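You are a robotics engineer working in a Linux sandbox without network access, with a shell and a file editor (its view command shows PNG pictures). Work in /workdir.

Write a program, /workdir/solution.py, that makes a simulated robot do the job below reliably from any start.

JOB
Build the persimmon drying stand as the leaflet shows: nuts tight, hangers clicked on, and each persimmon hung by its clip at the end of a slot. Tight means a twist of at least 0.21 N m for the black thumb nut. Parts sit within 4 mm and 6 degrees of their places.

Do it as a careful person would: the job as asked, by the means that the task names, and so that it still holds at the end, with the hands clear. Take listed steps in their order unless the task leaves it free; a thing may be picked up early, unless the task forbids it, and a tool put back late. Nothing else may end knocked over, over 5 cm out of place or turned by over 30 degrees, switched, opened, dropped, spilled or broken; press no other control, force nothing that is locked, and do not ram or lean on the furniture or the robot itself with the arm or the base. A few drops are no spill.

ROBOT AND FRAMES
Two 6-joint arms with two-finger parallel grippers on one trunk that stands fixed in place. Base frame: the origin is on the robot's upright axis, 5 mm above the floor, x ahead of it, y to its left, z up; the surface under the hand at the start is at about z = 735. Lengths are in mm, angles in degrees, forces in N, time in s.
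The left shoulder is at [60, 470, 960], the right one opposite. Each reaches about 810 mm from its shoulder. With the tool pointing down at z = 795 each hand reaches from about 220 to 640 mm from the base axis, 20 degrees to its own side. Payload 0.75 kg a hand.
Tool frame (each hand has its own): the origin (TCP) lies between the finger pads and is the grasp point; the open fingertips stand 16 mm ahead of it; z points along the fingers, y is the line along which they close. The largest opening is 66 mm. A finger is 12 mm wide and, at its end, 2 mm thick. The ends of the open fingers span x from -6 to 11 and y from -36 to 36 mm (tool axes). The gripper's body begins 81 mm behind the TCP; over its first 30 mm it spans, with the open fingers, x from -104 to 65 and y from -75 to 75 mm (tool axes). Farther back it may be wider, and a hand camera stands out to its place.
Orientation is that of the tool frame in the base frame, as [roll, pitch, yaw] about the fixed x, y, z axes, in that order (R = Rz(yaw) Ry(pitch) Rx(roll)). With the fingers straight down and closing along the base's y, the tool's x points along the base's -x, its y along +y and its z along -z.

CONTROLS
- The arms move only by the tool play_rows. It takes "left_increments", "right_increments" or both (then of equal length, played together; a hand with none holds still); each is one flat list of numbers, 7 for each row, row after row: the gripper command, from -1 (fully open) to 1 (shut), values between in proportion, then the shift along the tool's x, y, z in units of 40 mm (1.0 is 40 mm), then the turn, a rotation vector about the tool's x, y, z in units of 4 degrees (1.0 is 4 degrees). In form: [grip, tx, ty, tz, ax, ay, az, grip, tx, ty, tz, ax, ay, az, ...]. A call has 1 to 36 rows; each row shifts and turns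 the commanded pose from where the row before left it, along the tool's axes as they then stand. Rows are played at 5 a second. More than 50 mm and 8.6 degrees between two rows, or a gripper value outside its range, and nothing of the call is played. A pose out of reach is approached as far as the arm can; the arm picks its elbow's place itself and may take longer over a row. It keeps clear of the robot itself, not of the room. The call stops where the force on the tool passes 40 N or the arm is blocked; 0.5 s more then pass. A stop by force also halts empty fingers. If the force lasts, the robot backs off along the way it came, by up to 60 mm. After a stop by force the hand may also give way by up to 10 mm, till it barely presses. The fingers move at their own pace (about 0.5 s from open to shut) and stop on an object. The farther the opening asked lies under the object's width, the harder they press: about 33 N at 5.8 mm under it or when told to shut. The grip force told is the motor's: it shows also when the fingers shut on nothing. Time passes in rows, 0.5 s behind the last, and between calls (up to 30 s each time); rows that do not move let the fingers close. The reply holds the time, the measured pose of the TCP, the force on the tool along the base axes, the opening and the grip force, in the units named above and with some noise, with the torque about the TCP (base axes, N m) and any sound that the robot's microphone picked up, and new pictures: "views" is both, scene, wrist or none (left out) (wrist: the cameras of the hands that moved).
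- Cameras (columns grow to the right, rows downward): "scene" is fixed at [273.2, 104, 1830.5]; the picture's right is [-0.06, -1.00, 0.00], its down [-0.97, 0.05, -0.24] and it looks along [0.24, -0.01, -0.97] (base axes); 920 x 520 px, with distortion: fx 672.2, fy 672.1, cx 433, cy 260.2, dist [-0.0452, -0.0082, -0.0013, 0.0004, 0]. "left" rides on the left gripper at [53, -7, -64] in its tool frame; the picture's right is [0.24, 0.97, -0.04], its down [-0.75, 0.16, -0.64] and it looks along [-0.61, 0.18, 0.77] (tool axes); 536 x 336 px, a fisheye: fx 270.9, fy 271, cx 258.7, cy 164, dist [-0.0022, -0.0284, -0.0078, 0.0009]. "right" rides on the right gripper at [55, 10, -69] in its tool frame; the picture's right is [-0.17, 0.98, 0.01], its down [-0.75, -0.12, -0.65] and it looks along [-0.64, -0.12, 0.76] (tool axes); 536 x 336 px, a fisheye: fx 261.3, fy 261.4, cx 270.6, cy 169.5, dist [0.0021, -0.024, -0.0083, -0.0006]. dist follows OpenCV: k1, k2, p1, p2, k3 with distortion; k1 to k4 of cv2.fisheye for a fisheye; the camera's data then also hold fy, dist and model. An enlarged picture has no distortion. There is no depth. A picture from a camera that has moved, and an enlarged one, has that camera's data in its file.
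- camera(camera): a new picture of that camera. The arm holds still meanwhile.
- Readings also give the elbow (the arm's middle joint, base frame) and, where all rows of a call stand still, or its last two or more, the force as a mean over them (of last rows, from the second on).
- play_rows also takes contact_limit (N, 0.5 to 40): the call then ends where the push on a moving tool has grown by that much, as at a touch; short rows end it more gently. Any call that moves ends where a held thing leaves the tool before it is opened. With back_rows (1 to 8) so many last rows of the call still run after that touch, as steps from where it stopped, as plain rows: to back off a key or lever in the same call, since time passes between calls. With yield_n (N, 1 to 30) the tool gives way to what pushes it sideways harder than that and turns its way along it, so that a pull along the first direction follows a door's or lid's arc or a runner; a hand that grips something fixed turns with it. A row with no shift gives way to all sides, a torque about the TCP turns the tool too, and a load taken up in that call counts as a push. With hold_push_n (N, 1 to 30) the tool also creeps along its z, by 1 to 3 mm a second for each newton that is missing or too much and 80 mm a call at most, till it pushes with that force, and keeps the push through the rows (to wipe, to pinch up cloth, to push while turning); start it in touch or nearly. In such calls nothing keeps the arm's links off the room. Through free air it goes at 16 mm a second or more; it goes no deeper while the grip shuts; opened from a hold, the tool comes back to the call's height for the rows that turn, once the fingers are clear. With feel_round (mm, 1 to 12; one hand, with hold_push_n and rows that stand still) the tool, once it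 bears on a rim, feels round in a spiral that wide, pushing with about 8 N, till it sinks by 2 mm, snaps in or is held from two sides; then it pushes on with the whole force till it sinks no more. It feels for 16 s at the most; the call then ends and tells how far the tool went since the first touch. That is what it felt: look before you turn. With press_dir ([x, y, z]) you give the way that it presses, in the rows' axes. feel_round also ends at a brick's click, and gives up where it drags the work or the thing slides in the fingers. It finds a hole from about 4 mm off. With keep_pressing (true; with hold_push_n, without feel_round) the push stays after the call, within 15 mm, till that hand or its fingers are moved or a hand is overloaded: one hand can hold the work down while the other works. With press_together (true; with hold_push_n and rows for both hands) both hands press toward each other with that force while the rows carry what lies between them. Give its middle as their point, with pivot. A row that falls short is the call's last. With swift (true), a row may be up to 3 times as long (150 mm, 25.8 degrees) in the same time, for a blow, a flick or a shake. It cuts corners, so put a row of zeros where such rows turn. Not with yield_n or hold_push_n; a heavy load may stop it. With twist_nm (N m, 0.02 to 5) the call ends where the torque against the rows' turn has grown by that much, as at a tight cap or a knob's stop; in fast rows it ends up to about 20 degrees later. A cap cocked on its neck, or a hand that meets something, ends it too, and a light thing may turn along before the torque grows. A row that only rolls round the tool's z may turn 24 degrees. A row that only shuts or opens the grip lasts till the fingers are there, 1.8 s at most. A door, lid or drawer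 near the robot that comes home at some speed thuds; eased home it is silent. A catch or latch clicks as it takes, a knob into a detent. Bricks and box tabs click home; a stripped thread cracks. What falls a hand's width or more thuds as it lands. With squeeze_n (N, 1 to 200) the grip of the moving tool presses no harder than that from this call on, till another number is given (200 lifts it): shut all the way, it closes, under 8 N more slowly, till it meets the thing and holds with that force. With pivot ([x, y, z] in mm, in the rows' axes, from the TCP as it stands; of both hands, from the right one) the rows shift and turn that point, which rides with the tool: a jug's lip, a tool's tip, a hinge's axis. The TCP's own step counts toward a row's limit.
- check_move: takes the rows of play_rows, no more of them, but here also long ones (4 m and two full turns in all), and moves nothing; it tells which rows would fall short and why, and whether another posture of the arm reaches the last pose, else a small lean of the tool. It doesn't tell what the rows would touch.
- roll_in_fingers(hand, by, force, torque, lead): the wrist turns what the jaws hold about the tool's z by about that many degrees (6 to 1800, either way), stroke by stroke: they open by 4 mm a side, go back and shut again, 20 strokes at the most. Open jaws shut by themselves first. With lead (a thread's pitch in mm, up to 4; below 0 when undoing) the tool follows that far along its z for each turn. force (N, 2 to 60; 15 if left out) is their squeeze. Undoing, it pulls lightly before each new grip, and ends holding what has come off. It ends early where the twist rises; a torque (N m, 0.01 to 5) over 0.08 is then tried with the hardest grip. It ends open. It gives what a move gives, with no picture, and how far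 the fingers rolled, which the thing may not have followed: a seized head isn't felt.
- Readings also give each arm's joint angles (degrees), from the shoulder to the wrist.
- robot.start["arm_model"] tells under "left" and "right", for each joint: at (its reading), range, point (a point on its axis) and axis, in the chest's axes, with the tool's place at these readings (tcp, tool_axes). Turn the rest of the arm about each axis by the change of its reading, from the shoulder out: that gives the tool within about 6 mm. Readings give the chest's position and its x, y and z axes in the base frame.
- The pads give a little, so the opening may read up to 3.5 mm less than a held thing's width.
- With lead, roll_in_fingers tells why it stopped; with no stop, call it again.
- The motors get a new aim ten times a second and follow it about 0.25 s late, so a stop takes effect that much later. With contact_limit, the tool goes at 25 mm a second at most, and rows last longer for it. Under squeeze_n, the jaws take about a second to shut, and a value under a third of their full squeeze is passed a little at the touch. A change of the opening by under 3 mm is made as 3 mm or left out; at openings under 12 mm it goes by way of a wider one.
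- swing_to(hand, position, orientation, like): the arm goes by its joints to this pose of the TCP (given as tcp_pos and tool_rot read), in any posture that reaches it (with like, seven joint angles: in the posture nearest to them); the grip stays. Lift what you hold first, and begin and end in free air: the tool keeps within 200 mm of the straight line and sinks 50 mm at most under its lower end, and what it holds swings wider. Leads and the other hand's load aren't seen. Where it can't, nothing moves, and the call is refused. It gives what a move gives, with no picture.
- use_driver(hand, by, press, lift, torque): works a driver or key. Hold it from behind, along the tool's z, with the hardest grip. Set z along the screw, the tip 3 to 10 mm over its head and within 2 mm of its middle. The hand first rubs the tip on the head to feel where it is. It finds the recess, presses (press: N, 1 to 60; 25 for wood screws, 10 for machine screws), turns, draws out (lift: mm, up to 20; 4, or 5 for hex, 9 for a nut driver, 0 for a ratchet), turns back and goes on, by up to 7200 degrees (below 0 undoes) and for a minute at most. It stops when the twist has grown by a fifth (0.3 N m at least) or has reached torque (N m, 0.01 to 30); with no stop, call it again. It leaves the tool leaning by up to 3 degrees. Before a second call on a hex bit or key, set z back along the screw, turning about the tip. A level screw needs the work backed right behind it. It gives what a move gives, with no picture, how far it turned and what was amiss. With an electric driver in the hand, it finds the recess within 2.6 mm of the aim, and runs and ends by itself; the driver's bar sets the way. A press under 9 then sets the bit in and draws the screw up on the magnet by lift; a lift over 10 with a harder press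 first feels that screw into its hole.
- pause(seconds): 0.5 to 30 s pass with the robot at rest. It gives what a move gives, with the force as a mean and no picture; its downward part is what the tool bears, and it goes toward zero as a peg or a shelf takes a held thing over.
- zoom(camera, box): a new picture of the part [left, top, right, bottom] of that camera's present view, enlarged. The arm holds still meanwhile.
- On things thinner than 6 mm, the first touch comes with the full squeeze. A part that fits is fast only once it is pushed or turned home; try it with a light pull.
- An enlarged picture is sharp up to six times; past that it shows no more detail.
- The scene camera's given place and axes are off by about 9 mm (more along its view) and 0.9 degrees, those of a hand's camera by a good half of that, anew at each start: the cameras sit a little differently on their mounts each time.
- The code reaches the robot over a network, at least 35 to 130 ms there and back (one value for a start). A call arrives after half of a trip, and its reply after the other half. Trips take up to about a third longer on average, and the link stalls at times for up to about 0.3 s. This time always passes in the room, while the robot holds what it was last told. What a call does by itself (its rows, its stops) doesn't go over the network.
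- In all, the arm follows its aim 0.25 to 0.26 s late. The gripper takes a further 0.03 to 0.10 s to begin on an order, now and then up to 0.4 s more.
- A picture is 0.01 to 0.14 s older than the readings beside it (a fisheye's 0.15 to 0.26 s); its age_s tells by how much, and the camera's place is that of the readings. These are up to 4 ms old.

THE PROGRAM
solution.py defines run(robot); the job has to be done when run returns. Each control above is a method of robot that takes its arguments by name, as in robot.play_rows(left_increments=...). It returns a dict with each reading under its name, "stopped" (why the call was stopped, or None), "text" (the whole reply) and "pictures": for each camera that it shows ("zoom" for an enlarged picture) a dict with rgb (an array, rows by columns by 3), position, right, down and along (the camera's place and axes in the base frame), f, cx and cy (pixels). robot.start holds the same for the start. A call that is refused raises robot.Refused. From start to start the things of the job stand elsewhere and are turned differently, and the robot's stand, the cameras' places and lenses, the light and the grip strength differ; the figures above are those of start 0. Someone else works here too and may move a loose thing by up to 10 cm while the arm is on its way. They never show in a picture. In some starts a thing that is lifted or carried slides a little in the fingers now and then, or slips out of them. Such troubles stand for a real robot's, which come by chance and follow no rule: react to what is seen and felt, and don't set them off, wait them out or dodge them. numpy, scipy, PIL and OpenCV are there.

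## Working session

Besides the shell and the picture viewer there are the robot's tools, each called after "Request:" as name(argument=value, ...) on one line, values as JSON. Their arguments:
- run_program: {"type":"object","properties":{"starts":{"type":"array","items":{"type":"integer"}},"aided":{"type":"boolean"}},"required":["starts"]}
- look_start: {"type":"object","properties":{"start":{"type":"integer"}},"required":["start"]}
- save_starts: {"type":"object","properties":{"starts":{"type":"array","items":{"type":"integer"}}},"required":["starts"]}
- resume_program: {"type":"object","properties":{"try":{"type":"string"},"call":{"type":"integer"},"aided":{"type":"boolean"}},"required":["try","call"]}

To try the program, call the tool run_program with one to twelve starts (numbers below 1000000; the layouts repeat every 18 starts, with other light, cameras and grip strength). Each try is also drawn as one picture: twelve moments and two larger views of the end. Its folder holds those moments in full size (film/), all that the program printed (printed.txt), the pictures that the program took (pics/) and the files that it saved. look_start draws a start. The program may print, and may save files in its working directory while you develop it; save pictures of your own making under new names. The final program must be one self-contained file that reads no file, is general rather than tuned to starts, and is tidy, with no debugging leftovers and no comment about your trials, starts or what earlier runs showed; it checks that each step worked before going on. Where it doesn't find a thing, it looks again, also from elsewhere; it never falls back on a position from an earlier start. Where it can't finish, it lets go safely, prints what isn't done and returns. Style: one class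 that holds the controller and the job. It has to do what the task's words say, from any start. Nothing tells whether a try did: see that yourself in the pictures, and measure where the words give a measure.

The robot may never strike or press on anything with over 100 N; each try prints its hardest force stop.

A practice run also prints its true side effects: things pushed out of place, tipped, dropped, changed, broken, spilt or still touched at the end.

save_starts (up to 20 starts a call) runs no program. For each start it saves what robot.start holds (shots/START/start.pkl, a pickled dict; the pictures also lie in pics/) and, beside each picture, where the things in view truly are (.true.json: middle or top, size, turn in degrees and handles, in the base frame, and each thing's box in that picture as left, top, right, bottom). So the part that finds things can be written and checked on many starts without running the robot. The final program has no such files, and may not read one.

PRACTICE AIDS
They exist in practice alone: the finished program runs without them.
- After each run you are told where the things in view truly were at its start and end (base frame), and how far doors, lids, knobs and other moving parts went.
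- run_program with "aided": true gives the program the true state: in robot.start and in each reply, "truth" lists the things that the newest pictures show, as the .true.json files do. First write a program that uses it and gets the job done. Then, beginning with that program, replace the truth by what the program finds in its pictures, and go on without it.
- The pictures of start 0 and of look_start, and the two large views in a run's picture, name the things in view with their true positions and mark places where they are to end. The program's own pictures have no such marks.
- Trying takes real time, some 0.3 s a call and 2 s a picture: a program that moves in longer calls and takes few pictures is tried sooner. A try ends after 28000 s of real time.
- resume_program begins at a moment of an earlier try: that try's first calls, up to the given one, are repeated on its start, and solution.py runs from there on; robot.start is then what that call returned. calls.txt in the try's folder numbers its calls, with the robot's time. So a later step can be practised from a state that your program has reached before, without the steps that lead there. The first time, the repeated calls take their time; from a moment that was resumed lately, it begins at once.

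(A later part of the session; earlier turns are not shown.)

```bash
cd /workdir && cat src/80_job.py src/85_steps.py src/90_run.py
```

```text
    # ---- the steps of the job

    def seat(self, name, x=0.0, y=0.0, z=0.0, yaw=0.0):
        """The pose at a point of a part's nominal shape."""
        return self.where(name) @ flat_pose(*self.scale * np.array([x, y, z]), yaw)

    def place(self, kind, index=0, end=0):
        """Where the leaflet wants the part of a step."""
        if kind == 'post':
            return self.seat('sole', index * SPAN, 0, SOLE_TOP)
        if kind == 'beam':
            right, left = (self.point(self.fitted['post', side], STUD_TOP * UP) for side in (-1, 1))
            return flat_pose(*(left + right) / 2 - self.scale * STUD * UP, heading_of(left - right))
        if kind == 'nut':
            return self.seat(self.fitted['post', index], z=POST_TOP + BEAM_TOP)
        if kind == 'hanger':
            return self.seat('beam', index * PITCH, 0, NOTCH_FLOOR - PLATE_LOW, 90)
        return self.seat(self.fitted['hanger', index], end * (SLOT_END + STEM), 0, PLATE_TOP - PERCH)

    def confirm(self, step, name):
        """Counts a step as done if its part is seen to sit in its place."""
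        key = pose(KEYS[step[0]][0])
        shift, angle = gap(self.where(name) @ key, self.nearest(name, self.place(*step)) @ key)
        angle = tilt_of(self.where(name)) if step[0] == 'persimmon' else angle
        if shift > 2.8 or angle > 5:
            raise RuntimeError(f'the {name} is {shift:.1f} mm and {angle:.0f} degrees off its place')
        self.fitted[step] = name

    def face(self, name, yaw):
        """Of the two ways round that look alike, takes a part to lie the one nearer to this yaw."""
        if abs(wrap(yaw_of(self.where(name)) - yaw)) > 90:
            self.put(name, self.parent[name], self.local[name] @ flat_pose(0, 0, 0, 180), 0.5 * ON_TABLE + 0.1)

    def towing_way(self):
        """Poses of the sole on its way to where both arms reach it, clear of the block that holds the posts."""
        start, block, ways = self.where('sole'), self.bodies(self.known('block')), []
        for y, bend in product((0, 15, 30), (1, 1.5, 2.2)):
            end = self.where('table') @ flat_pose(HOME[0], y, 0, 90)
            shares = [(1 - (1 - t)**bend, t**bend) for t in np.linspace(0, 1, 41)]
            way = [shifted(blend(start, end, a), (b - a) * (end[1, 3] - start[1, 3]) * Y) for a, b in shares]
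            ways.append((min(distance(block, carry(self.sized(T), SKINS['sole']), 20) for T in way[2:]), -len(ways), way))
        return max(ways)[2]

    def towing_poses(self, hand, way):
        """Poses of a hand whose shut fingers stay in the socket on its side while the sole goes a way."""
        options, hull = [], hull_of(0)
        for roll, skew, extra in product(range(-90, 91, 30), range(-45, 46, 15), (-6, 0, 8, 16)):
            poses = []
            for T in way:
                mouth = carry(self.sized(T), (SIDE[hand] * SPAN, 0, SOLE_TOP))
                out = mouth - SHOULDER[hand]
                lean = np.interp(np.linalg.norm(out[:2]), (520, 670, 760), (extra, 31 + extra, 60))
                axes = tool_axes(heading_of(out) + skew, lean) @ turn(roll * UP)
                poses.append(pose(mouth, axes) @ pose((-2.5, 0, 12 * np.cos(RAD * lean) - TIP)))
            room = min(distance(self.bodies(['sole']), carry(poses[0], PALM_SKIN)) - 5,
                       *(self.room(self.obstacles(['sole']), carry(poses[0], hull - back * UP)) for back in (0, 35, 75)),
                       *(self.room(self.obstacles(['sole', 'beam']), carry(T, hull)) for T in poses[4::4]))
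            cost = strain(self.angles(hand, np.array(poses))).max() + abs(roll) / 90 + abs(skew) / 40 + extra / 8
            cost += 3 * ramp(180 - tilt_of(poses[0]), 38, 52) + max(12 - room, 0)**2 / 25 + 0.5 * self.dislike(poses[0])
            options.append((cost, len(options), np.array(poses)))
        return min(options)[2]

    def clear_way(self, way):
        """Sets aside what lies in the sole's way. The beam rides on the sole, aslant between the sockets."""
        left, right = (np.linalg.norm(self.point('sole', (side * SPAN, 0, 0)) - SHOULDER[hand]) for hand, side in SIDE.items())
        side = 1 if left < right else -1
        berth = (20 * side, 40, SOLE_TOP, 40 * side)
        swept = [carry(self.sized(T), np.vstack([SKINS['sole'], carry(flat_pose(*berth), SKINS['beam'])])) for T in way]
        course = KDTree(np.vstack(swept[2:])[:, :2])
        for name in self.known()[::-1]:
            room = course.query(self.point(name, some_of(SKINS[kind_of(name)], 200))[:, :2], distance_upper_bound=14)[0].min()
            if self.parent[name] != 'table' or kind_of(name) in ('sole', 'block', 'post') or room > 14:
                continue
            if name == 'beam':
                self.lay_on_sole(name, berth)
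            else:
                self.set_down(name, [self.spots(name, 0, swept)])

    def haul(self, poses):
        """Leads both hands through poses against the sole's drag, pressing a hand down that rises, as long as they stay in."""
        paths = {hand: self.lead(hand, self.angles(hand, poses[hand]))[1:] for hand in SIDE}
        pulls = {hand: DRAG * unit(np.gradient(poses[hand][:, :3, 3] * (X + Y), axis=0)) for hand in SIDE}
        press = {hand: 2 + 7 * ramp(tilt_of(poses[hand][0]), 165, 145) for hand in SIDE}
        top = self.point('sole', SOLE_TOP * UP)[2]
        for i in range(0, len(paths['left']), 2):
            aims = {hand: path[i] + give(hand, path[i], pulls[hand][i] - press[hand] * UP) for hand, path in paths.items()}
            self.play({hand: np.linspace(self.aim[hand], aims[hand], 6)[1:] for hand in SIDE})
            for hand in SIDE:
                rise, spare = -self.miss(hand, poses[hand][i], PAD)[2], 23 - np.linalg.norm(self.reply[hand + '_force'])
                press[hand] = np.clip(press[hand] + min(0.45 * (rise - 1.5), 0.8 * spare), 0, 14)
                if carry(self.where(hand), FINGERTIP)[2] > top:
                    return

    def tow(self):
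        """Draws the sole toward the robot with a hand in each socket."""
        self.clear_way(self.towing_way())
        for hand in SIDE:
            self.set_jaws(hand, 0)
            self.travel(hand, self.angles(hand, self.towing_poses(hand, self.towing_way())[0] @ pose(-75 * UP)))
        self.doubt('sole', 1.5 * ON_TABLE)
        if len(self.look(['sole', 'beam'], [*SIDE, 'scene'])) < 2:
            raise RuntimeError('the sole or the beam is not where it was')
        way = self.towing_way()
        poses = {hand: self.towing_poses(hand, way) for hand in SIDE}
        for hand in SIDE:
            self.glide(hand, poses[hand][0] @ pose(-16 * UP))
            self.settle(hand, poses[hand][0] @ pose(-14 * UP), tolerance=1.5)
            self.glide(hand, poses[hand][0], 6.0)
        self.haul(poses)
        left, right = (carry(self.where(hand), FINGERTIP) for hand in SIDE)
        self.put('sole', 'table', flat_pose(*(left + right)[:2] / 2, 0, heading_of(left - right)), [8, 6, 0.2, 0.1, 0.1, 3])
        self.play({hand: [self.joints[hand]] * 2 for hand in SIDE})
        for hand in SIDE:
            self.glide(hand, shifted(self.where(hand), 70 * UP))
        if self.parent['beam'] == 'sole':
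            slide = BEAM_SLIDE * (way[0] - self.where('sole'))[:3, 3]
            self.put('beam', 'sole', inverse(self.where('sole')) @ shifted(self.where('beam'), slide), [6, 9, 0.3, 0.1, 0.1, 3])
        if len(self.look(['sole', 'beam'], [*SIDE, 'scene'])) < 2 or np.less(gap(self.where('sole'), way[0]), (10, 4)).all():
            raise RuntimeError('the sole or the beam did not follow the fingers')

    def lay_out(self):
        """A nut has to be turned from straight above, which an arm can only do near by: brings sole and nuts there."""
        self.face('sole', 90)
        for _ in range(PATIENCE):
            if np.less(gap(self.where('sole'), self.towing_way()[-1]), (30, 6)).all():
                break
            self.tow()
        posts = [(SHAPES['post'], self.sized(self.place('post', side))) for side in (-1, 1)]
        if distance(posts, self.point('beam', SKINS['beam'])) < 7:
            self.lay_on_sole('beam', (0, 60, SOLE_TOP))
        nuts = []
        for side in (-1, 1):
            goal = self.seat('sole', side * SPAN, 0, STAND_TOP)
            nuts.append(self.within_reach('nut', goal, 30 * UP, nuts)[0])
        self.fitted['sole',] = 'sole'

    def line_up(self, hand, step, height, bearers, *others):
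        """Brings the held part to a height over its place by sight of it, of the parts that are to bear it and of others.

        Gives the hand's pose with the part in place.
        """
        name, keys, seen = self.load(hand), KEYS[step[0]], []
        self.doubt('sole', ON_TABLE)
        self.check_load(hand, *others, *bearers)
        self.glide(hand, shifted(self.tool_for(hand, self.place(*step)), (height + 7) * UP))
        self.doubt(name, 0.3 * IN_HAND)
        for key in keys:
            seen += self.look([name, *others, *bearers], [hand, OTHER[hand]], self.point(name, key) - np.outer((0, 20), UP), 25)
        if not {name, *bearers} <= set(seen):
            raise RuntimeError(f'the {name} or its place is not to be seen')
        T = self.tool_for(hand, self.place(*step))
        self.creep(hand, shifted(T, height * UP), carry(self.sized(self.local[name]), keys))
        return T

    def set_post(self, side):
        step, depth = ('post', side), self.scale * TENON
        name, hand = self.fetch(step, (depth + 20) * UP)
        self.watch(OTHER[hand], carry(self.place(*step), list(product((-11, 11), (-11, 11), [0]))), 60.0, slant=60.0)
        if self.push(hand, self.line_up(hand, step, depth + 1.5, ['sole']), 21, wiggle=2.5, least=12) > 3:
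            raise RuntimeError(f'the {name} does not go into its socket')
        self.release(hand, 'sole', 'sole')
        self.confirm(step, name)

    def mount_beam(self):
        step, depth, posts = ('beam',), self.scale * STUD, self.known('post')
        name, hand = self.fetch(step, (depth + 22) * UP)
        self.watch(OTHER[hand], self.point(self.fitted['post', -SIDE[hand]], STUD_TOP * UP))
        if self.push(hand, self.line_up(hand, step, depth + 1.5, posts, 'sole'), 18, wiggle=2.0, least=9) > 3:
            raise RuntimeError('the beam does not go over the studs')
        self.release(hand, 'sole', 'sole', *posts)
        self.face(name, 90)
        self.confirm(step, name)

    def nut_height(self, side, name):
        """Looks how far a nut stands over the beam."""
        post = self.fitted['post', side]
        self.doubt(name, [0.2, 0.2, 1, 0.3, 0.3, 3])
        self.doubt('sole', ON_TABLE)
        if name not in self.look([name, post, 'beam'], SIDE, self.point(name, (0, 0, 0)), 30):
            raise RuntimeError(f'the {name} is not on its stud')
        return (inverse(self.seat('beam', z=BEAM_TOP)) @ self.where(name))[2, 3]

    def start_nut(self, side):
        step, depth, post = ('nut', side), self.scale * (STUD - BEAM_TOP), self.fitted['post', side]
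        name, hand = self.fetch(step, (depth + 20) * UP)
        self.roll(hand, -36 * ((self.joints[hand][5] + STROKE / 2) // 36))
        self.watch(OTHER[hand], self.point(post, STUD_TOP * UP), 85.0)
        T = self.line_up(hand, step, depth + 1.5, ['beam'], post)
        if not self.is_proper('nut', inverse(self.local[name])):
            raise RuntimeError(f'the {name} is askew in the fingers')
        self.push(hand, shifted(T, (depth - 3) * UP), 3)
        press = give(hand, self.joints[hand], -4 * UP)
        self.play({hand: [self.aim[hand] + press]})
        before = self.nut_height(side, name)
        self.roll(hand, STROKE / 2 - self.joints[hand][5], 8.0)
        self.play({hand: [self.aim[hand] - 1.5 * press]})
        with suppress(RuntimeError):
            if before - self.nut_height(side, name) > 0.4:
                self.put(name, post, inverse(self.where(post)) @ self.where(name), 0.5)
                self.fitted[step] = name
                return
        self.roll(hand, -STROKE - 4, 8.0)
        raise RuntimeError(f'the {name} was not seen to catch the thread, and has been turned back')

    def tighten_nut(self, side):
        name, hand = self.fitted['nut', side], 'left' if side > 0 else 'right'
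        tools = [tool for tool, _, cost in zip(*self.ways('nut')) if not cost and self.is_proper('nut', tool)]
        for _ in range(12):
            self.set_jaws(hand, 45)
            T = min((self.where(name) @ tool for tool in tools), key=lambda T: (self.angles(hand, T)[5] + 166) % 360)
            grip = inverse(self.where(name)) @ T
            if gap(self.where(hand), T)[0] > 10:
                self.travel(hand, self.angles(hand, T @ BACK_OFF))
                self.watch(OTHER[hand], self.point(name, (0, 0, 0)), 85.0)
                self.glide(hand, T)
            self.roll(hand, self.angles(hand, T)[5] - self.joints[hand][5], 23.0)
            self.roll(hand, 0)
            free = 360 / LEAD * (self.nut_height(side, name) - 1.5)
            self.settle(hand, self.where(name) @ grip, [(0, -15, PAD[2]), (0, 15, PAD[2])], 0.9)
            self.set_jaws(hand, 0)
            held = inverse(self.where(hand)) @ self.where(name)
            twist = self.roll(hand, np.clip(free, 0, STROKE / 2 - self.joints[hand][5]))
            while twist < TIGHT and self.joints[hand][5] < STROKE / 2 - 8:
                twist = self.roll(hand, np.clip((TIGHT + 0.05 - twist) / 0.03, 2, 12))
                if twist > TIGHT:
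                    twist = np.mean([twist] + [self.roll(hand, 0) for _ in range(3)])
            self.local[name] = self.local[name] @ flat_pose(0, 0, 0, yaw_of(inverse(self.where(name)) @ self.where(hand) @ held))
            if twist >= TIGHT:
                self.let_go(hand, self.opening(hand))
                if self.nut_height(side, name) > 1.5:
                    raise RuntimeError(f'the {name} has jammed')
                self.fitted['twist', side] = name
                return
        raise RuntimeError(f'the {name} does not get tight')

    def click_hanger(self, notch):
        step, depth = ('hanger', notch), self.scale * (PLATE_LOW + BEAM_TOP - NOTCH_FLOOR)
        name, hand = self.fetch(step, (depth + 20) * UP)
        self.watch(OTHER[hand], carry(self.place(*step), PLATE_LOW * UP))
        self.push(hand, self.line_up(hand, step, depth, ['beam']), 27, wiggle=3.5, least=27, deepest=6)
        if not self.clicked:
            raise RuntimeError(f'the {name} has not clicked')
        self.release(hand, 'beam', 'beam')
        self.face(name, 0)
        self.confirm(step, name)

    def hang_persimmon(self, notch, end):
        step, hanger = ('persimmon', notch, end), self.fitted['hanger', notch]
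        out = end * self.where(hanger)[:3, 0]
        entry = self.scale * (68 * out + 28 * UP)
        name, (hand, grip, width, _) = self.within_reach('persimmon', self.place(*step), entry)
        if self.load(hand) != name and gap(self.where(name), self.place(*step))[0] < 25:
            self.grasp(name, hand, grip, width)
            stations = [(-1.8, -0.3)]
        else:
            name, hand = self.fetch(step, entry)
            stations = [(40, 3.2), (24, 3.2), (6, 2.2), (-0.8, -0.3)]
        self.way_out[hand] = 45 * out
        self.watch(OTHER[hand], self.point(hanger, [(end * x, 0, PLATE_TOP) for x in (SLOT_END, HANGER_END)]), 90.0)
        for way, height in stations:
            self.doubt('sole', 0.5 * ON_TABLE)
            self.doubt(name, IN_HAND)
            focus = np.vstack([self.point(name, SKINS['persimmon']), self.point(hanger, (0, 0, PLATE_TOP))])
            if len(self.look([name, hanger], SIDE, focus, 15)) < 2 and way > 30:
                raise RuntimeError(f'the {name} or its slot is not to be seen')
            T = shifted(self.tool_for(hand, self.place(*step)), way * out + height * UP)
            if way > 30:
                self.glide(hand, T)
            else:
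                self.creep(hand, T, carry(self.sized(self.local[name]), KEYS['persimmon']), out, 1.5)
        self.release(hand, hanger, hanger)
        self.confirm(step, name)

    def inspect(self):
        """Looks at each persimmon once more; one that has left its place counts as not hung."""
        for step in (step for step in STEPS if step[0] == 'persimmon'):
            name, hand = self.fitted[step], 'left' if step[1] >= 0 else 'right'
            self.park(OTHER[hand])
            self.watch(hand, self.point(name, [(0, 0, 25), (0, 0, HEAD_TOP)]), 90.0)
            self.doubt('sole', ON_TABLE)
            self.doubt(name, [2, 0.3, 0.3, 1, 1, 1])
            del self.fitted[step]
            if name not in self.look([name, self.parent[name]], [hand, 'scene'], margin=25):
                self.forget(name)
                raise RuntimeError(f'the {name} no longer hangs in its slot')
            self.confirm(step, name)
        self.fitted['inspection',] = None

    def withdraw(self, hand):
        """Takes a hand out of the work, with the loose part that it may hold."""
        self.anchor(hand)
        name, gripping = self.load(hand), self.jaws[hand] > 0.99 and self.opening(hand) > 6
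        if name and not gripping:
            self.forget(name)
        if gripping and not name:
            self.set_jaws(hand, self.opening(hand) + GAPE)
        way, self.way_out[hand] = self.way_out[hand], 60 * UP
        if self.where(hand)[2, 3] < TABLE_HEIGHT + 230:
            self.glide(hand, shifted(self.where(hand), way if self.load(hand) else 60 * UP), 8.0)

    def put_aside(self, name):
        self.set_down(name, [self.spots(name, roll) for roll in {0, *RESTS[kind_of(name)]}])

    def recover(self):
        """Gets the hands clear and the parts known again. A part that a hand cannot get right is set down."""
        self.fumbles += 1
        for hand in SIDE:
            self.withdraw(hand)
        for hand in SIDE:
            if self.load(hand) and (not self.find_load(hand) or self.fumbles > 3):
                self.put_aside(self.load(hand))
        self.refresh()

    def attempt(self, action, *arguments):
        """Tells if an action went through, and prints why if it didn't."""
        try:
            action(*arguments)
        except (RuntimeError, LookupError, ValueError, cv2.error, self.robot.Refused) as trouble:
            print(f'{action.__name__}: {trouble}')
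            return False
        return True

    def pending(self):
        return [step for step in STEPS if step not in self.fitted]

    def build(self):
        """Takes the steps in their order, and leaves the hands empty and clear."""
        actions = dict(survey=self.survey, sole=self.lay_out, post=self.set_post, beam=self.mount_beam,
                       nut=self.start_nut, twist=self.tighten_nut, hanger=self.click_hanger,
                       persimmon=self.hang_persimmon, inspection=self.inspect)
        failures = []
        while self.pending() and failures.count(step := self.pending()[0]) < PATIENCE:
            self.setbacks, self.whim = failures.count(step), tool_axes(self.random.uniform(0, 360), self.random.uniform(-40, 40))
            if not self.attempt(actions[step[0]], *step[1:]):
                failures.append(step)
                while not self.attempt(self.recover) and failures.count(step) < PATIENCE:
                    failures.append(step)
        for hand in SIDE:
            if self.load(hand):
                self.attempt(self.put_aside, self.load(hand))
            self.attempt(self.park, hand)
        for step in self.pending():
            print('Not done:', *step)


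def run(robot):
    StandBuilder(robot).build()
```

```bash
cd /workdir && W=200 tools/win 062_start291 735 800 | head -70; echo ------; W=200 tools/win 062_start288 615 660 | head -50
```

```text
h=0.08 |747 settle 1 [-0.2 -0.2 0.5 2.2 -0.1 0.5] [-0.3 -0.4 -0.5 0.4 -0.4 -0.5] 1.32
|762 TROUBLE tighten_nut the arm was stopped: stopped in row 1 (right hand): the held thing left the tool; the commanded pose is now the measured one
h=-0.07 |798 settle 4 [-0.4 0.5 -1.0 -1.9 0.4 -1.1] [0.1 -0.2 0.9 0.2 -0.2 0.7] 0.36
------
|619 settle 5 [2.5 1.6 -4.4] [0.7 -0.2 0.6] 0.39
beam@94r:0.72 0 |623 look beam d[-0.1 -0.1 0.6]0.3 e[4.0 -0.6 0.1 -0.4 0.1]
|635 SWING left [0.1 -0.4 0.9 -0.1 -0.8 -0.1] 41
beam@95r:0.75 0 sole@95r:0.91 0 0 0 0 |635 look beam d[0.5 0.0 -0.2]0.1 e[4.8 -1.1 0.5 -0.5 0.2] sole d[0.2 -0.0 -0.0]0.0 e[5.4 -2.1 1.1 -0.4 0.1]
0 0 0 0 0 0 0 0 sole@96s:0.93 0 0 0 0 |638 look sole d[-0.6 0.0 -0.0]0.1 e[4.9 -2.1 1.1 -0.5 0.1]
beam@97r,98l:0.70 0 0 0 post 1@97r,98l:0.83 0 0 0 |638 look beam d[-0.2 -0.1 -0.1]0.3 e[5.1 -1.3 1.2 -0.3 0.5] post 1 d[-0.0 0.0 -0.0]0.0 e[5.5 -1.6 1.9 0.2 0.2]
|638 TROUBLE mount_beam the beam or its place is not to be seen
|643 SWING left [-0.4 -0.4 0.8 0.0 -0.2 -0.1] 4
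|652 LOAD beam True [-0.2 0.1 0.1] tilt 0.75 [5.0 -1.8 1.1 -0.4 -0.3]
```

```bash
cd /workdir && W=260 tools/win 062_start288 652 760 | head -50; cat dev/lk.py | head -30
```

```text
|652 LOAD beam True [-0.2 0.1 0.1] tilt 0.75 [5.0 -1.8 1.1 -0.4 -0.3]
beam@109r:0.75 0 sole@109r:0.91 post 1@109r:0.66 0 0 0 |670 look beam d[-0.1 0.0 0.1]0.2 e[5.0 -1.2 0.7 -0.6 0.2] sole d[0.5 -0.0 -0.0]0.1 e[5.2 -2.0 0.8 -0.4 0.1] post 1 d[0.0 0.0 0.0]0.0 e[5.7 -1.4 1.7 0.3 0.2]
beam@110l:0.57 0 0 0 0 0 0 0 0 0 |672 look beam d[0.0 0.0 -0.0]0.1 e[5.0 -1.7 0.6 -0.4 0.3]
beam@111r,112l:0.70 0 0 0 sole@111r,112l:0.92 post 1@111r,112l:0.81 0 post 2@111r,112l:0.86 |672 look beam d[-0.1 0.0 -0.2]0.1 e[5.0 -2.0 0.9 -0.4 0.2] sole d[-0.0 -0.2 -0.0]0.0 e[5.2 -2.1 0.8 -0.4 0.1] post 1 d[-0.0 0.0 0.0]0.0 e[5.6 -1.5 1.7 0.3 0.2] post 2 
|678 creep 5 [0.4 0.2 1.1 -0.4 0.2 0.8] 0.32
|688 push 12 0.38 [-1.1 0.5 -0.4]
beam@113l,114r,115s:0.81 0 0 0 0 0 0 0 sole@113l,114r,115s:0.91 post 1@113l,114r,115s:0.80 0 post 2@113l,114r,115s:0.63 post 2@113l,114r,115s:0.70 |692 look beam d[0.6 0.3 0.4]0.4 e[5.4 4.1 1.3 -0.0 0.1] sole d[0.4 5.7 -0.1]0.4 e[5.6 3.6 0.6 -0.0 0.1] post 1 d
|692 CONFIRM ('beam',) [0.8 0.1 0.8] [-0.0 0.1 -0.0]
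|692 CK beam 383
|692 GRASP nut 2 right lean 0 w 29.93 [503 -220 736]
nut 2@116r:0.77 0 |704 look nut 2 d[0.1 0.4 0.0]0.4 e[4.5 -1.7 0.7 -0.8 0.0]
|708 settle 1 [-0.4 1.4 -6.2] [0.3 0.4 -0.7] 0.21
nut 2@117r:0.65 0 0 0 |712 look nut 2 d[-0.5 -0.1 -0.6]0.3 e[4.7 -2.3 1.6 -0.3 0.3]
nut 2@118r:0.86 0 0 0 beam@118r:0.89 |725 look nut 2 d[0.2 -0.0 0.1]0.2 e[4.2 -1.3 0.8 -0.3 0.5] beam d[0.0 -0.0 0.0]0.1 e[5.1 -1.5 1.2 -0.6 0.1]
nut 2@119r,120l:0.90 post 2@119r,120l:0.69 0 beam@119r,120l:0.88 |728 look nut 2 d[-0.1 -0.0 -0.0]0.2 e[4.2 -1.3 1.2 -0.6 -0.6] post 2 d[0.1 -0.0 0.2]0.1 e[4.6 -2.2 1.0 -0.6 0.1] beam d[-0.0 0.1 -0.2]0.1 e[4.9 -1.6 0.9 -0.5 0.2]
|732 creep 4 [0.4 0.5 -0.3] 0.37
|735 push 4 3.04 [-0.3 -0.6 -2.9]
h=9.10 h=8.00 |746 CK nut_-1 416
h=8.12 |758 settle 5 [-1.1 0.3 1.5 -1.2 0.3 1.4] [-0.4 0.5 0.3 -0.2 0.6 0.1] 0.75
"""lk.py run:id[:name] ... : refit a logged look, draw met (green) and unmet (red) marks"""
from t32 import *
import core
def refit(run,i,name=None,least=.05):
    tag=sorted(glob.glob(f'/workdir/runs/{run}/ck_*.pkl'))[0].split('ck_')[-1][:-4]
    C=loadck(run,tag); mem,n,P=pickle.load(open(f'/workdir/runs/{run}/lk_{int(i):03d}.pkl','rb')); C.recall(mem); hued(C,P); C.quiet=1; name=[x for x in n if x.startswith(name or '')][0]
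    rec=[]; last={}; o,m=core.outline,core.match_edges
    def o2(p,*a,**k):
        r=o(p,*a,**k)
        if len(r['points'])>=12: rec.append((p,r))
        return r
    def m2(*a):
        r=m(*a); last.update(met=r[2],rec=list(rec),state=r[0]); rec.clear(); return r
    core.outline,core.match_edges=o2,m2; q=C.fit([name],P,least=least); core.outline,core.match_edges=o,m
    ims=[]; k=0
    for p,r in last.get('rec',[]):
        im=p['rgb'].copy(); met=last['met'][k:k+len(r['points'])]; k+=len(met)
        for (u,v),g,s in zip(r['pixels'],met,r['sides']): cv2.circle(im,(int(u),int(v)),2 if s[0]!=s[1] else 1,(int(255*(1-g)),int(255*g),255*int(g<.2)),-1)
        ims.append(im[::-1,::-1])
    print(run,i,name,round(q,2),round(float(last['state']@last['state']),1) if last else None,(C.local[name]-mem[1][name])[:3,3].round(1)); return ims
if __name__=='__main__': sheet([im for a in sys.argv[1:] for im in refit(*a.split(':'))],w=390)
```

```bash
cd /workdir && W=260 tools/win 062_start291 690 830 | head -50; grep -n "" runs/062_start291/calls.txt | awk -F: '$1>440 && $1<450' | cut -c1-200
```

```text
h=1.93 |694 settle 6 [0.4 -1.4 -2.3 0.9 -1.1 -2.2] [0.6 0.6 0.1 0.6 0.6 0.2] 0.59
h=0.96 |717 settle 1 [-1.2 0.1 -2.1 -0.1 0.1 -2.2] [0.1 -0.5 -0.0 0.2 -0.5 -0.0] 0.12
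h=0.08 |747 settle 1 [-0.2 -0.2 0.5 2.2 -0.1 0.5] [-0.3 -0.4 -0.5 0.4 -0.4 -0.5] 1.32
|762 TROUBLE tighten_nut the arm was stopped: stopped in row 1 (right hand): the held thing left the tool; the commanded pose is now the measured one
h=-0.07 |798 settle 4 [-0.4 0.5 -1.0 -1.9 0.4 -1.1] [0.1 -0.2 0.9 0.2 -0.2 0.7] 0.36
h=0.04 |809 CK twist_-1 521
|809 GRASP nut 1 left lean 0 w 27.36 [465 419 741]
nut 1@131l:0.68 0 |822 look nut 1 d[-0.1 0.3 0.1]0.1 e[2.2 -0.4 -0.5 -0.1 0.4]
|826 settle 1 [-0.1 -0.4 -6.1] [0.5 -0.5 0.4] 0.17
nut 1@132l:0.84 0 |830 look nut 1 d[0.0 0.0 -0.0]0.2 e[1.7 -1.1 -0.9 -1.5 0.2]
441:441 726.9 s play_rows
442:442 727.6 s play_rows
443:443 728.3 s play_rows
444:444 729.1 s play_rows
445:445 729.8 s play_rows
446:446 730.6 s play_rows
447:447 731.3 s play_rows
448:448 732.2 s play_rows
449:449 732.9 s play_rows
```

```bash
cd /workdir && cat dev/drive.py | head -150; ls runs/062_start291 | head -20; grep -l -i "twist " runs/0*/log.txt | head
```

```text
"""Runs steps with checkpoints, for resume_program."""
from dbg import *
import traceback
class Proxy:
    def __init__(s,robot,n=0): s._r=robot; s.n=n; s.start=robot.start; s.Refused=robot.Refused; s.B=None
    def __getattr__(s,k):
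        f=getattr(s._r,k)
        def g(**a):
            s.n+=1; r=f(**a)
            if r.get('truth') and k in('zoom','camera'): s.B.truth=r['truth']
            return r
        return g
def rr(v,n=1): return '['+' '.join(f'{x:.{n}f}' for x in np.ravel(v))+']'
class Drv(Dbg):
    trace=False; clicked=False; limit=3300; stop_after=None; fumbles=0; max_troubles=8
    def guard(s):
        if time.time()-s.t0>s.limit: raise TimeoutError('watchdog')
    def plan(s,name,*a,**k):
        s.guard(); t=time.time(); r=super().plan(name,*a,**k)
        if time.time()-t>15: s.log('plan',name,bool(r),time.time()-t)
        return r
    def fit(s,*a,**k): s.guard(); return super().fit(*a,**k)
    def find_load(s,hand):
        n=s.load(hand); b=s.local[n]; q=s.quiet; s.quiet=1; r=super().find_load(hand); s.quiet=q; s.log('LOAD',n,r,rr(turn_of(s.local[n]@inverse(b))),'tilt',tilt_of(s.where(n)),*[rr(e) for _,e in s.compare([n])]); return r
    def ck(s,tag):
        pickle.dump({k:v for k,v in s.__dict__.items() if k not in('robot','f','pics','t0')}|dict(n=s.robot.n),open(f'ck_{tag}.pkl','wb')); s.log('CK',tag,s.robot.n)
    def look(s,names,cameras,*a,**k):
        s.keep=True; s.pics=[]; before=s.remember(); r=super().look(names,cameras,*a,**k)
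        if s.pics: pickle.dump((before,names,[{k:v for k,v in p.items() if k!='blurred'} for p in s.pics]),open(f"lk_{s.pics[0]['id']:03d}.pkl",'wb'))
        if s.quiet<2 or len(r)<len(names): s.log('look',*[f"{n} d{rr((s.local[n]-before[1][n])[:3,3])}{gap(s.local[n],before[1][n])[1]:.1f}"+''.join(' e'+rr(e) for _,e in s.compare([n])) for n in r])
        return r
    def play(s,aims,**k):
        super().play(aims,**k)
        for h in aims: open('lags.txt','a').write(' '.join(map(str,[SIDE[h],*s.joints[h].round(2),*(s.aim[h]-s.joints[h]).round(2),*s.reply[h+'_force'],*s.reply[h+'_wrist_torque']]))+'\n')
        if s.trace:
            for h in aims: s.log('   ',h[0],rr(carry(s.where(h),(3,0,TIP))),'lag',rr(s.aim[h]-s.joints[h],2),'F',rr(s.reply[h+'_force'],0),'o',s.opening(h),s.reply.get('sound') or '')
    def settle(s,hand,T,keys=(PAD,),*a,**k):
        n=s.robot.n; m=s.miss(hand,T,keys); super().settle(hand,T,keys,*a,**k); s.log('settle',s.robot.n-n,rr(m),rr(s.miss(hand,T,keys)),gap(T,s.where(hand))[1])
    def creep(s,hand,T,keys,*a,**k):
        n=s.robot.n; super().creep(hand,T,keys,*a,**k); s.log('creep',s.robot.n-n,rr(s.miss(hand,T,keys)),gap(T,s.where(hand))[1])
    def push(s,hand,T,*a,**k):
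        n=s.robot.n; t=s.trace; s.trace=s.tracepush; r=super().push(hand,T,*a,**k); s.trace=t; s.log('push',s.robot.n-n,r,rr(s.miss(hand,T,[PAD]))); return r
    tracepush=False
    def swing(s,hand,stations,*a,**k):
        super().swing(hand,stations,*a,**k); e=s.joints[hand]-stations[-1]
        if np.abs(e).max()>.8: s.log('SWING',hand,rr(e),len(stations))
    def note(s,r):
        super().note(r)
        x={k:v for k,v in r.items() if k not in('text','truth','pictures','clock','stops so far') and not k.startswith(('left','right','chest')) and v}
        if x: s.log('REPLY',x)
    def tow(s):
        try: super().tow()
        finally: s.trace=False
    def lead(s,hand,path):
        if len(path)==41 and s.jaws[hand]>.99 and s.opening(hand)<3 and s.where(hand)[2,3]<790: s.trace=True; s.log('TOW',hand,180-tilt_of(s.where(hand)),'top',s.point('sole',SOLE_TOP*UP)[2])
        return super().lead(hand,path)
    def nut_height(s,*a):
        q=s.quiet; s.quiet=2; h=super().nut_height(*a); s.quiet=q; print(f'h={h:.2f}',end=' ',file=s.f); return h
    def grasp(s,name,hand,grip,width):
        s.log('GRASP',name,hand,'lean',round(180-tilt_of(grip)),'w',width,rr(s.where(name)[:3,3],0)); super().grasp(name,hand,grip,width)
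    def attempt(s,action,*a):
        def act():
            try: action(*a)
            except Exception as t:
                if not isinstance(t,TimeoutError):
                    s.log('TROUBLE',action.__name__,t if isinstance(t,RuntimeError) else traceback.format_exc(limit=-2)); s.ck('trouble%d'%s.robot.n); s.max_troubles-=1
                if s.max_troubles<=0: raise TimeoutError('too many troubles')
                raise
        before=set(s.fitted)
        with __import__('contextlib').redirect_stdout(None): r=super().attempt(act)
        for step in set(s.fitted)-before:
            s.ck('_'.join(map(str,step)))
            if step==s.stop_after: raise TimeoutError('stop')
        return r
    def survey(s):
        s.keep=True; s.pics=[]; q=s.quiet; s.quiet=1; super().survey(); s.quiet=q; s.save('survey.pkl'); s.pics=[]
        E=s.compare(); m=np.median([e for _,e in E if e is not None] or [np.zeros(5)],0)
        s.log('SURVEY',len(s.known()),round(s.scale,3),rr(m),*[n+(rr(e-m) if e is not None else ' MISSING') for n,e in E if e is None or np.abs(e-m).max()>3.5])
    def confirm(s,step,name):
        P=s.nearest(name,s.place(*step)); s.log('CONFIRM',step,rr(carry(s.where(name),KEYS[step[0]][0])-carry(P,KEYS[step[0]][0])),rr(turn_of(inverse(P)@s.where(name)))); super().confirm(step,name)
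    def find(s,name,overview,hands):
        s.log('FIND',name); super().find(name,overview,hands)
        s.log('FOUND',name,*((rr(s.where(name)[:3,3]),tilt_of(s.where(name)),*[rr(e) for _,e in s.compare([name])]) if name in s.parent else ['NOT']))
    def search(s,names,pictures,*a,**k):
        if k.get('fallen'): pickle.dump((s.remember(),names,[{k:v for k,v in p.items() if k!='blurred'} for p in pictures],a),open(f"se_{pictures[0]['id']:03d}.pkl",'wb'))
        q=s.quiet; s.quiet=max(q,1); r=super().search(names,pictures,*a,**k); s.quiet=q; return r
    def refresh(s):
        q=s.quiet; s.quiet=max(q,1); super().refresh(); s.quiet=q; s.log('refreshed')
def session(robot,steps,resume=None):
    P=Proxy(robot)
    if resume:
        d=pickle.load(open('/workdir/runs/%s/ck_%s.pkl'%resume,'rb')); P.n=d.pop('n'); B=Drv.__new__(Drv); B.__dict__.update(d)
        B.robot=P; B.f=open('log.txt','w'); B.t0=time.time(); B.pics=[]; B.trace=B.tracepush=False; B.stop_after=None; B.limit=3300; B.max_troubles=8; B.__dict__.setdefault('hues',{c:table_hue(p) for c,p in B.lenses.items()}); B.fitted['survey',]=None
    else: B=Drv(P)
    P.B=B
    try: steps(B)
    except TimeoutError as e: B.log('ENDED',e)
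    except Exception: B.log(traceback.format_exc(limit=-3))
    B.log('CPU',round(time.process_time()),'MB',__import__('resource').getrusage(0).ru_maxrss//1024); B.ck('end')
calls.txt
ck_beam.pkl
ck_end.pkl
ck_hanger_-1.pkl
ck_hanger_0.pkl
ck_hanger_1.pkl
ck_inspection.pkl
ck_nut_-1.pkl
ck_nut_1.pkl
ck_persimmon_-1_-1.pkl
ck_persimmon_-1_1.pkl
ck_persimmon_0_-1.pkl
ck_persimmon_0_1.pkl
ck_persimmon_1_-1.pkl
ck_persimmon_1_1.pkl
ck_post_-1.pkl
ck_post_1.pkl
ck_sole.pkl
ck_survey.pkl
ck_trouble484.pkl
```

```bash
cd /workdir && cat > tmp/tw.py <<'E'
import numpy as np,glob
rows=[]
for f in sorted(glob.glob('/workdir/runs/0[56][0-9]_start*/lags.txt')):
    run=f.split('/')[-2]
    if run[:3] not in('057','060','061','062'): continue
    d=np.loadtxt(f)
    for side in(-1,1):
        e=d[d[:,0]==side]; q=e[:,1:7]; lag=e[:,7:13]; tz=e[:,18]
        dq=np.diff(q,axis=0,prepend=q[:1])
        only=(np.abs(dq[:,:5]).max(1)<0.6)
        fwd=only&(dq[:,5]>100)          # long free strokes, nut running down
        back=only&(dq[:,5]<-100)        # open jaws, turning back in free air
        # final: 4 readings in a row > .33 with little motion
        fin=[(tz[i-3:i+1].mean(),lag[i-3:i+1,5].mean()) for i in range(3,len(e)) if only[i-2:i+1].all() and (np.abs(dq[i-2:i+1,5])<.5).all() and tz[i-3:i+1].mean()>.369]
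        if fin: rows.append((np.median(tz[fwd]),np.median(tz[back]),fin[-1][0],np.median(lag[fwd,5]),fin[-1][1])); 
        else: print('none',run,side)
r=np.array(rows); np.set_printoptions(precision=3,suppress=True)
print(len(r)); print('free fwd, free back, final, lag free, lag final'); print(r.min(0)); print(np.median(r,0)); print(r.max(0)); print('final-free',np.sort(r[:,2]-r[:,0])[:6]); print('lag diff',np.sort(r[:,4]-r[:,3])[:6])
E
python3 tmp/tw.py
```

```text
none 057_start261 1
none 057_start262 -1
none 057_start263 1
none 057_start264 -1
none 057_start265 1
none 057_start267 -1
none 060_start268 -1
none 060_start268 1
none 060_start274 1
none 060_start275 1
none 061_start280 1
none 061_start287 -1
none 062_start283 -1
51
free fwd, free back, final, lag free, lag final
[ 0.02  -0.03   0.37  -0.09   0.838]
[ 0.05  -0.01   0.392  0.64   1.798]
[0.09  0.02  0.545 1.12  2.435]
final-free [0.303 0.31  0.31  0.312 0.315 0.315]
lag diff [0.688 0.7   0.71  0.725 0.807 0.815]
```

```bash
cd /workdir && cat > tmp/tw2.py <<'E'
import numpy as np
np.set_printoptions(precision=2,suppress=True,linewidth=200)
for run,side in [('057_start261',1),('057_start262',-1),('057_start263',1),('057_start264',-1),('057_start265',1),('057_start267',-1),('060_start268',-1),('060_start268',1),('060_start274',1),('060_start275',1),('061_start280',1),('061_start287',-1),('062_start283',-1),('062_start291',-1)]:
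    d=np.loadtxt(f'/workdir/runs/{run}/lags.txt'); e=d[d[:,0]==side]; tz=e[:,18]; q=e[:,1:7]
    dq=np.diff(q,axis=0,prepend=q[:1]); only=(np.abs(dq[:,:5]).max(1)<0.6)
    i=[i for i in range(3,len(e)) if only[i-2:i+1].all() and tz[i-3:i+1].mean()>.369 and e[i,12]>.5]
    if not i: print(run,'none'); continue
    i=i[-1]; print(run,side,'tz',tz[i-7:i+2],'dq6',dq[i-7:i+2,5])
E
python3 tmp/tw2.py
```

```text
057_start261 none
057_start262 none
057_start263 1 tz [-0.01 -0.04 -0.04 -0.02  0.47  0.42  0.36  0.31  0.03] dq6 [ 0.02 -0.07  0.1   0.    9.93  0.51  0.06  0.2   1.03]
057_start264 -1 tz [0.4  0.38 0.31 0.29 0.46 0.38 0.33 0.33 0.  ] dq6 [3.38 0.2  0.1  0.1  1.69 0.5  0.18 0.1  1.31]
057_start265 none
057_start267 none
060_start268 none
060_start268 1 tz [0.44 0.37 0.28 0.24 0.6  0.49 0.36 0.33 0.02] dq6 [4.61 0.39 0.2  0.23 1.51 0.59 0.43 0.19 1.17]
060_start274 none
060_start275 none
061_start280 none
061_start287 none
062_start283 none
062_start291 -1 tz [-0.04 -0.04  0.18  0.02  0.53  0.53  0.49  0.46 -0.01] dq6 [ 0.    0.   10.87  8.74  9.82  0.49  0.1   0.1   1.75]
```

```bash
cd /workdir && cat > tmp/tw2.py <<'E'
import numpy as np
np.set_printoptions(precision=2,suppress=True,linewidth=220)
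for run,side in [('057_start261',1),('057_start262',-1),('057_start263',1),('057_start265',1),('057_start267',-1),('060_start268',-1),('060_start274',1),('060_start275',1),('061_start280',1),('061_start287',-1),('062_start283',-1)]:
    d=np.loadtxt(f'/workdir/runs/{run}/lags.txt'); e=d[d[:,0]==side]; tz=e[:,18]; q=e[:,1:7]
    dq=np.diff(q,axis=0,prepend=q[:1]); only=(np.abs(dq[:,:5]).max(1)<1.5)
    last=max(np.flatnonzero(only&(np.abs(dq[:,5])>200)))
    i=[i for i in range(last,min(last+60,len(e))) if tz[i-3:i+1].mean()>.369]
    if not i: print(run,'none'); continue
    i=i[-1]; print(run,side,'tz',tz[i-7:i+2],'dq6',dq[i-7:i+2,5].round(1),'lag',e[i-4:i+1,12].round(1))
E
python3 tmp/tw2.py
```

```text
057_start261 none
057_start262 none
057_start263 1 tz [-0.01 -0.04 -0.04 -0.02  0.47  0.42  0.36  0.31  0.03] dq6 [ 0.  -0.1  0.1  0.   9.9  0.5  0.1  0.2  1. ] lag [0.1 2.2 1.7 1.6 1.4]
057_start265 none
057_start267 none
060_start268 none
060_start274 none
060_start275 none
061_start280 none
061_start287 none
062_start283 none
```

```bash
cd /workdir && cat > tmp/tw2.py <<'E'
import numpy as np
np.set_printoptions(precision=2,suppress=True,linewidth=250)
for run,side in [('057_start261',1),('057_start262',-1),('060_start274',1),('062_start283',-1)]:
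    d=np.loadtxt(f'/workdir/runs/{run}/lags.txt'); e=d[d[:,0]==side]; tz=e[:,18]; q=e[:,1:7]
    dq=np.diff(q,axis=0,prepend=q[:1]); only=(np.abs(dq[:,:5]).max(1)<1.5)
    big=np.flatnonzero(only&(np.abs(dq[:,5])>200)); last=big[-1]
    print(run,side,big); print(tz[last:last+36]); print(dq[last:last+36,5].round(0))
E
python3 tmp/tw2.py; grep -n "TIGHT" src/*.py dev/*.py | head
```

```text
057_start261 1 [145 148 151 153 159 161 166 168 172 174 181 186 222]
[-0.01 -0.05 -0.01  0.05 -0.01 -0.03 -0.04  0.01  0.08  0.06  0.09  0.05  0.3   0.37  0.07  0.01  0.01  0.    0.09  0.02  0.    0.17 -0.02 -0.03 -0.03 -0.07  0.14  0.12  0.22  0.08 -0.14 -0.02  0.01 -0.02 -0.01 -0.02]
[-323.   -1.   -2.   -0.   -0.    0.   -0.    0.   11.   11.   12.   11.   11.    4.    1.    0.   98.    0.  -72.   72.    0.  -76.   76.   -0.  119.    0. -231.   -0.    0.   -0.    3.  102.   -4.   -1.   -1.   -0.]
057_start262 -1 [182 192 195 201 203 208 210 219 221 225 227 232 234 240 248 281]
[ 0.   -0.05 -0.01 -0.03  0.   -0.01  0.06  0.09  0.11  0.3   0.26  0.21  0.    0.37  0.04 -0.02  0.06 -0.01 -0.09  0.05  0.13  0.01  0.02  0.02 -0.13  0.09  0.06  0.08 -0.07  0.   -0.05 -0.06  0.04  0.02  0.   -0.01]
[-288.   -0.   -5.   -0.   -0.    0.   11.   12.   11.   10.    4.    5.    8.   11.    1.   -0.   63.    1.   72.   -0.   -5.  -67.   -0.  -94.   -0.  119.   -0.   -0.   -0.    0.    0.    1.  115.   -1.   -0.   -0.]
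060_start274 1 [127 130 133 135 142 144 148 150 155 157 162 164 192]
[-0.03 -0.03 -0.01 -0.02 -0.02  0.02  0.04  0.08 -0.02  0.02  0.    0.05  0.02  0.05  0.07  0.    0.03  0.03  0.1   0.04  0.04  0.09  0.06  0.25  0.22  0.32  0.31  0.4   0.32  0.3   0.24  0.43  0.33  0.32  0.25  0.37]
[-288.   -0.   -6.   -1.   -1.    0.   12.   12.   11.   12.   12.   12.   12.   12.   12.   12.   12.   12.   12.   10.   12.   12.   11.   11.    6.    6.    4.    3.    0.    0.    0.    3.    0.    0.    0.    2.]
062_start283 -1 [194 197 203 205 212 214 218 220 229 231 242 244 265]
[-0.03 -0.03 -0.01  0.   -0.08 -0.08  0.02  0.04  0.04  0.07  0.05  0.1   0.06  0.07  0.06  0.01  0.05  0.04  0.03  0.05  0.03  0.04  0.03  0.09  0.03  0.07  0.14  0.18  0.03  0.26  0.37 -0.01  0.01 -0.02 -0.03 -0.15]
[-324.   -0.   -6.   -1.    0.    0.   11.   12.   12.   12.   11.   12.   11.   12.   12.   12.   12.   12.   12.   12.   12.   12.   12.   12.   11.   12.   12.    9.    9.   11.    5.    2.    0. -116.   -0.   65.]
src/40_state.py:45:TIGHT = 0.37  # N m as read, with the wrist's friction and a margin in it
src/85_steps.py:104:            while twist < TIGHT and self.joints[hand][5] < STROKE / 2 - 8:
src/85_steps.py:105:                twist = self.roll(hand, np.clip((TIGHT + 0.05 - twist) / 0.03, 2, 12))
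src/85_steps.py:106:                if twist > TIGHT:
src/85_steps.py:109:            if twist >= TIGHT:
```

```bash
cd /workdir && cat > tmp/tw3.py <<'E'
import numpy as np,glob
for f in sorted(glob.glob('/workdir/runs/0[56][0-9]_start*/lags.txt')):
    run=f.split('/')[-2]
    if run[:3] not in('057','060','061','062'): continue
    d=np.loadtxt(f)
    for side in(-1,1):
        e=d[d[:,0]==side]; tz=e[:,18]; q=e[:,1:7]; aim=q+e[:,7:13]
        da=np.diff(aim,axis=0,prepend=aim[:1]); only=(np.abs(da[:,:5]).max(1)<0.03)
        idx=[i for i in np.flatnonzero(only&(da[:,5]>1.5)&(da[:,5]<12.1))]
        idx=[i for i in idx if tz[i]>.19 and (i-1 in idx or i+1 in idx or tz[i]>.3)]
        if not idx: print(run,side,'?'); continue
        a,b=idx[0],idx[-1]
        s=' '.join(('.' if abs(da[i,5])<.1 else '')+str(int(round(100*tz[i]))) for i in range(a,b+4) if only[i])
        if len(s)>42: print(run[4:],side,s[:230])
E
python3 tmp/tw3.py
```

```text
start260 1 28 31 38 .29 .29 .26 41 .36 .32 .31 43 .38 .38 .29
start263 -1 24 .-3 2 .-1 .4 .2 40 .30 .25 .26 50 .42 .41 .37
start263 1 29 24 27 35 .7 -6 .-2 .-4 .-2 47 .42 .36 .31
start264 -1 27 38 .32 .28 .24 40 .38 .31 .29 46 .38 .33 .33
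start264 1 20 35 28 26 14 29 39 .36 .31 .27 44 .36 .30 .31 44 .38 .35 .29 52 .49 .42 .31
start265 -1 24 26 1 25 38 .33 .24 .22 47 .36 .34 .30 47 .40 .37 .31
start268 1 21 29 31 25 6 20 39 .30 .26 .21 46 .33 .24 .24 51 .36 .31 .24 42 .36 .24 .24 39 .30 .27 .21 25 4 14 .0 3 .2 .-3 .-3 16 26 44 .37 .28 .24 60 .49 .36 .33
start269 1 24 29 32 16 24 39 .34 .32 .32 41 .32 .34 .31 45 .37 .39 .35
start270 1 26 35 43 .36 .33 .31 44 .35 .33 .31 42 .37 .34 .35
start272 1 21 .5 2 .0 .-1 .-4 23 38 .35 .26 .27 44 .35 .28 .34 46 .39 .35 .30
start273 -1 23 32 41 .38 .34 .34 42 .35 .34 .30 47 .44 .41 .40
start274 -1 25 36 39 .37 .35 .31 40 .36 .36 .35 47 .42 .37 .35
start274 1 25 22 32 31 40 .32 .30 .24 43 .33 .32 .25 37 .2
start275 -1 31 31 25 13 35 43 .38 .37 .29 41 .36 .39 .35
start276 1 22 31 40 .32 .31 .30 41 .40 .35 .30 45 .43 .35 .28
start277 -1 40 .31 .29 .29 42 .33 .33 .29 33 .1 3 .0 .-1 .0 65 .59 .57 .45
start278 -1 35 33 27 11 33 40 .35 .38 .33 .3 4 .-6 .2 .-2 35 41 .42 .36 .36
start281 1 34 38 .31 .26 .23 26 0 46 .40 .30 .29 47 .40 .35 .35
start284 1 23 12 24 30 39 .32 .26 .24 35 47 .34 .34 .26 47 .41 .39 .35
start287 1 22 .2 5 .0 .-11 .-9 27 24 15 26 33 44 .42 .36 .34
start282 -1 22 32 26 27 17 16 46 .35 .31 .31 42 .32 .34 .27 45 .36 .35 .32
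start282 1 29 34 41 .35 .28 .24 39 .36 .30 .24 30 32 23 2 42 .35 .30 .30 46 .37 .30 .26 49 .42 .35 .29
start283 1 22 33 45 .38 .34 .30 45 .33 .32 .31 44 .35 .33 .26 45 .37 .29 .25 34 33 .-1 3 .-3 .14 .15 64 .56 .52 .46
start285 1 27 27 36 41 .36 .31 .30 38 .37 .32 .27 31 26 16 -5 .5 2 .-3 .-7 .-9 27 43 .36 .36 .25 39 .35 .37 .28 46 .40 .37 .31
start286 1 23 33 41 .39 .35 .30 41 .39 .36 .30 50 .41 .38 .35
start288 1 25 28 29 34 .8 -2 .-6 .-3 .-3 51 .47 .44 .40
start290 1 21 39 .33 .26 .27 43 .38 .29 .27 49 .41 .33 .34
start291 -1 38 .37 .34 .30 .7 -1 .0 .-5 .-1 -2 30 38 .29 .24 .23 39 .37 .36 .31 38 .28 .17 .19 19 -1 .3 1 .1 .-4 .-4 18 2 53 .53 .49 .46
start291 1 25 32 28 14 13 .1 -2 .-5 .-1 .-2 36 36 40 .35 .36 .31 39 .37 .38 .30 50 .47 .48 .42
```

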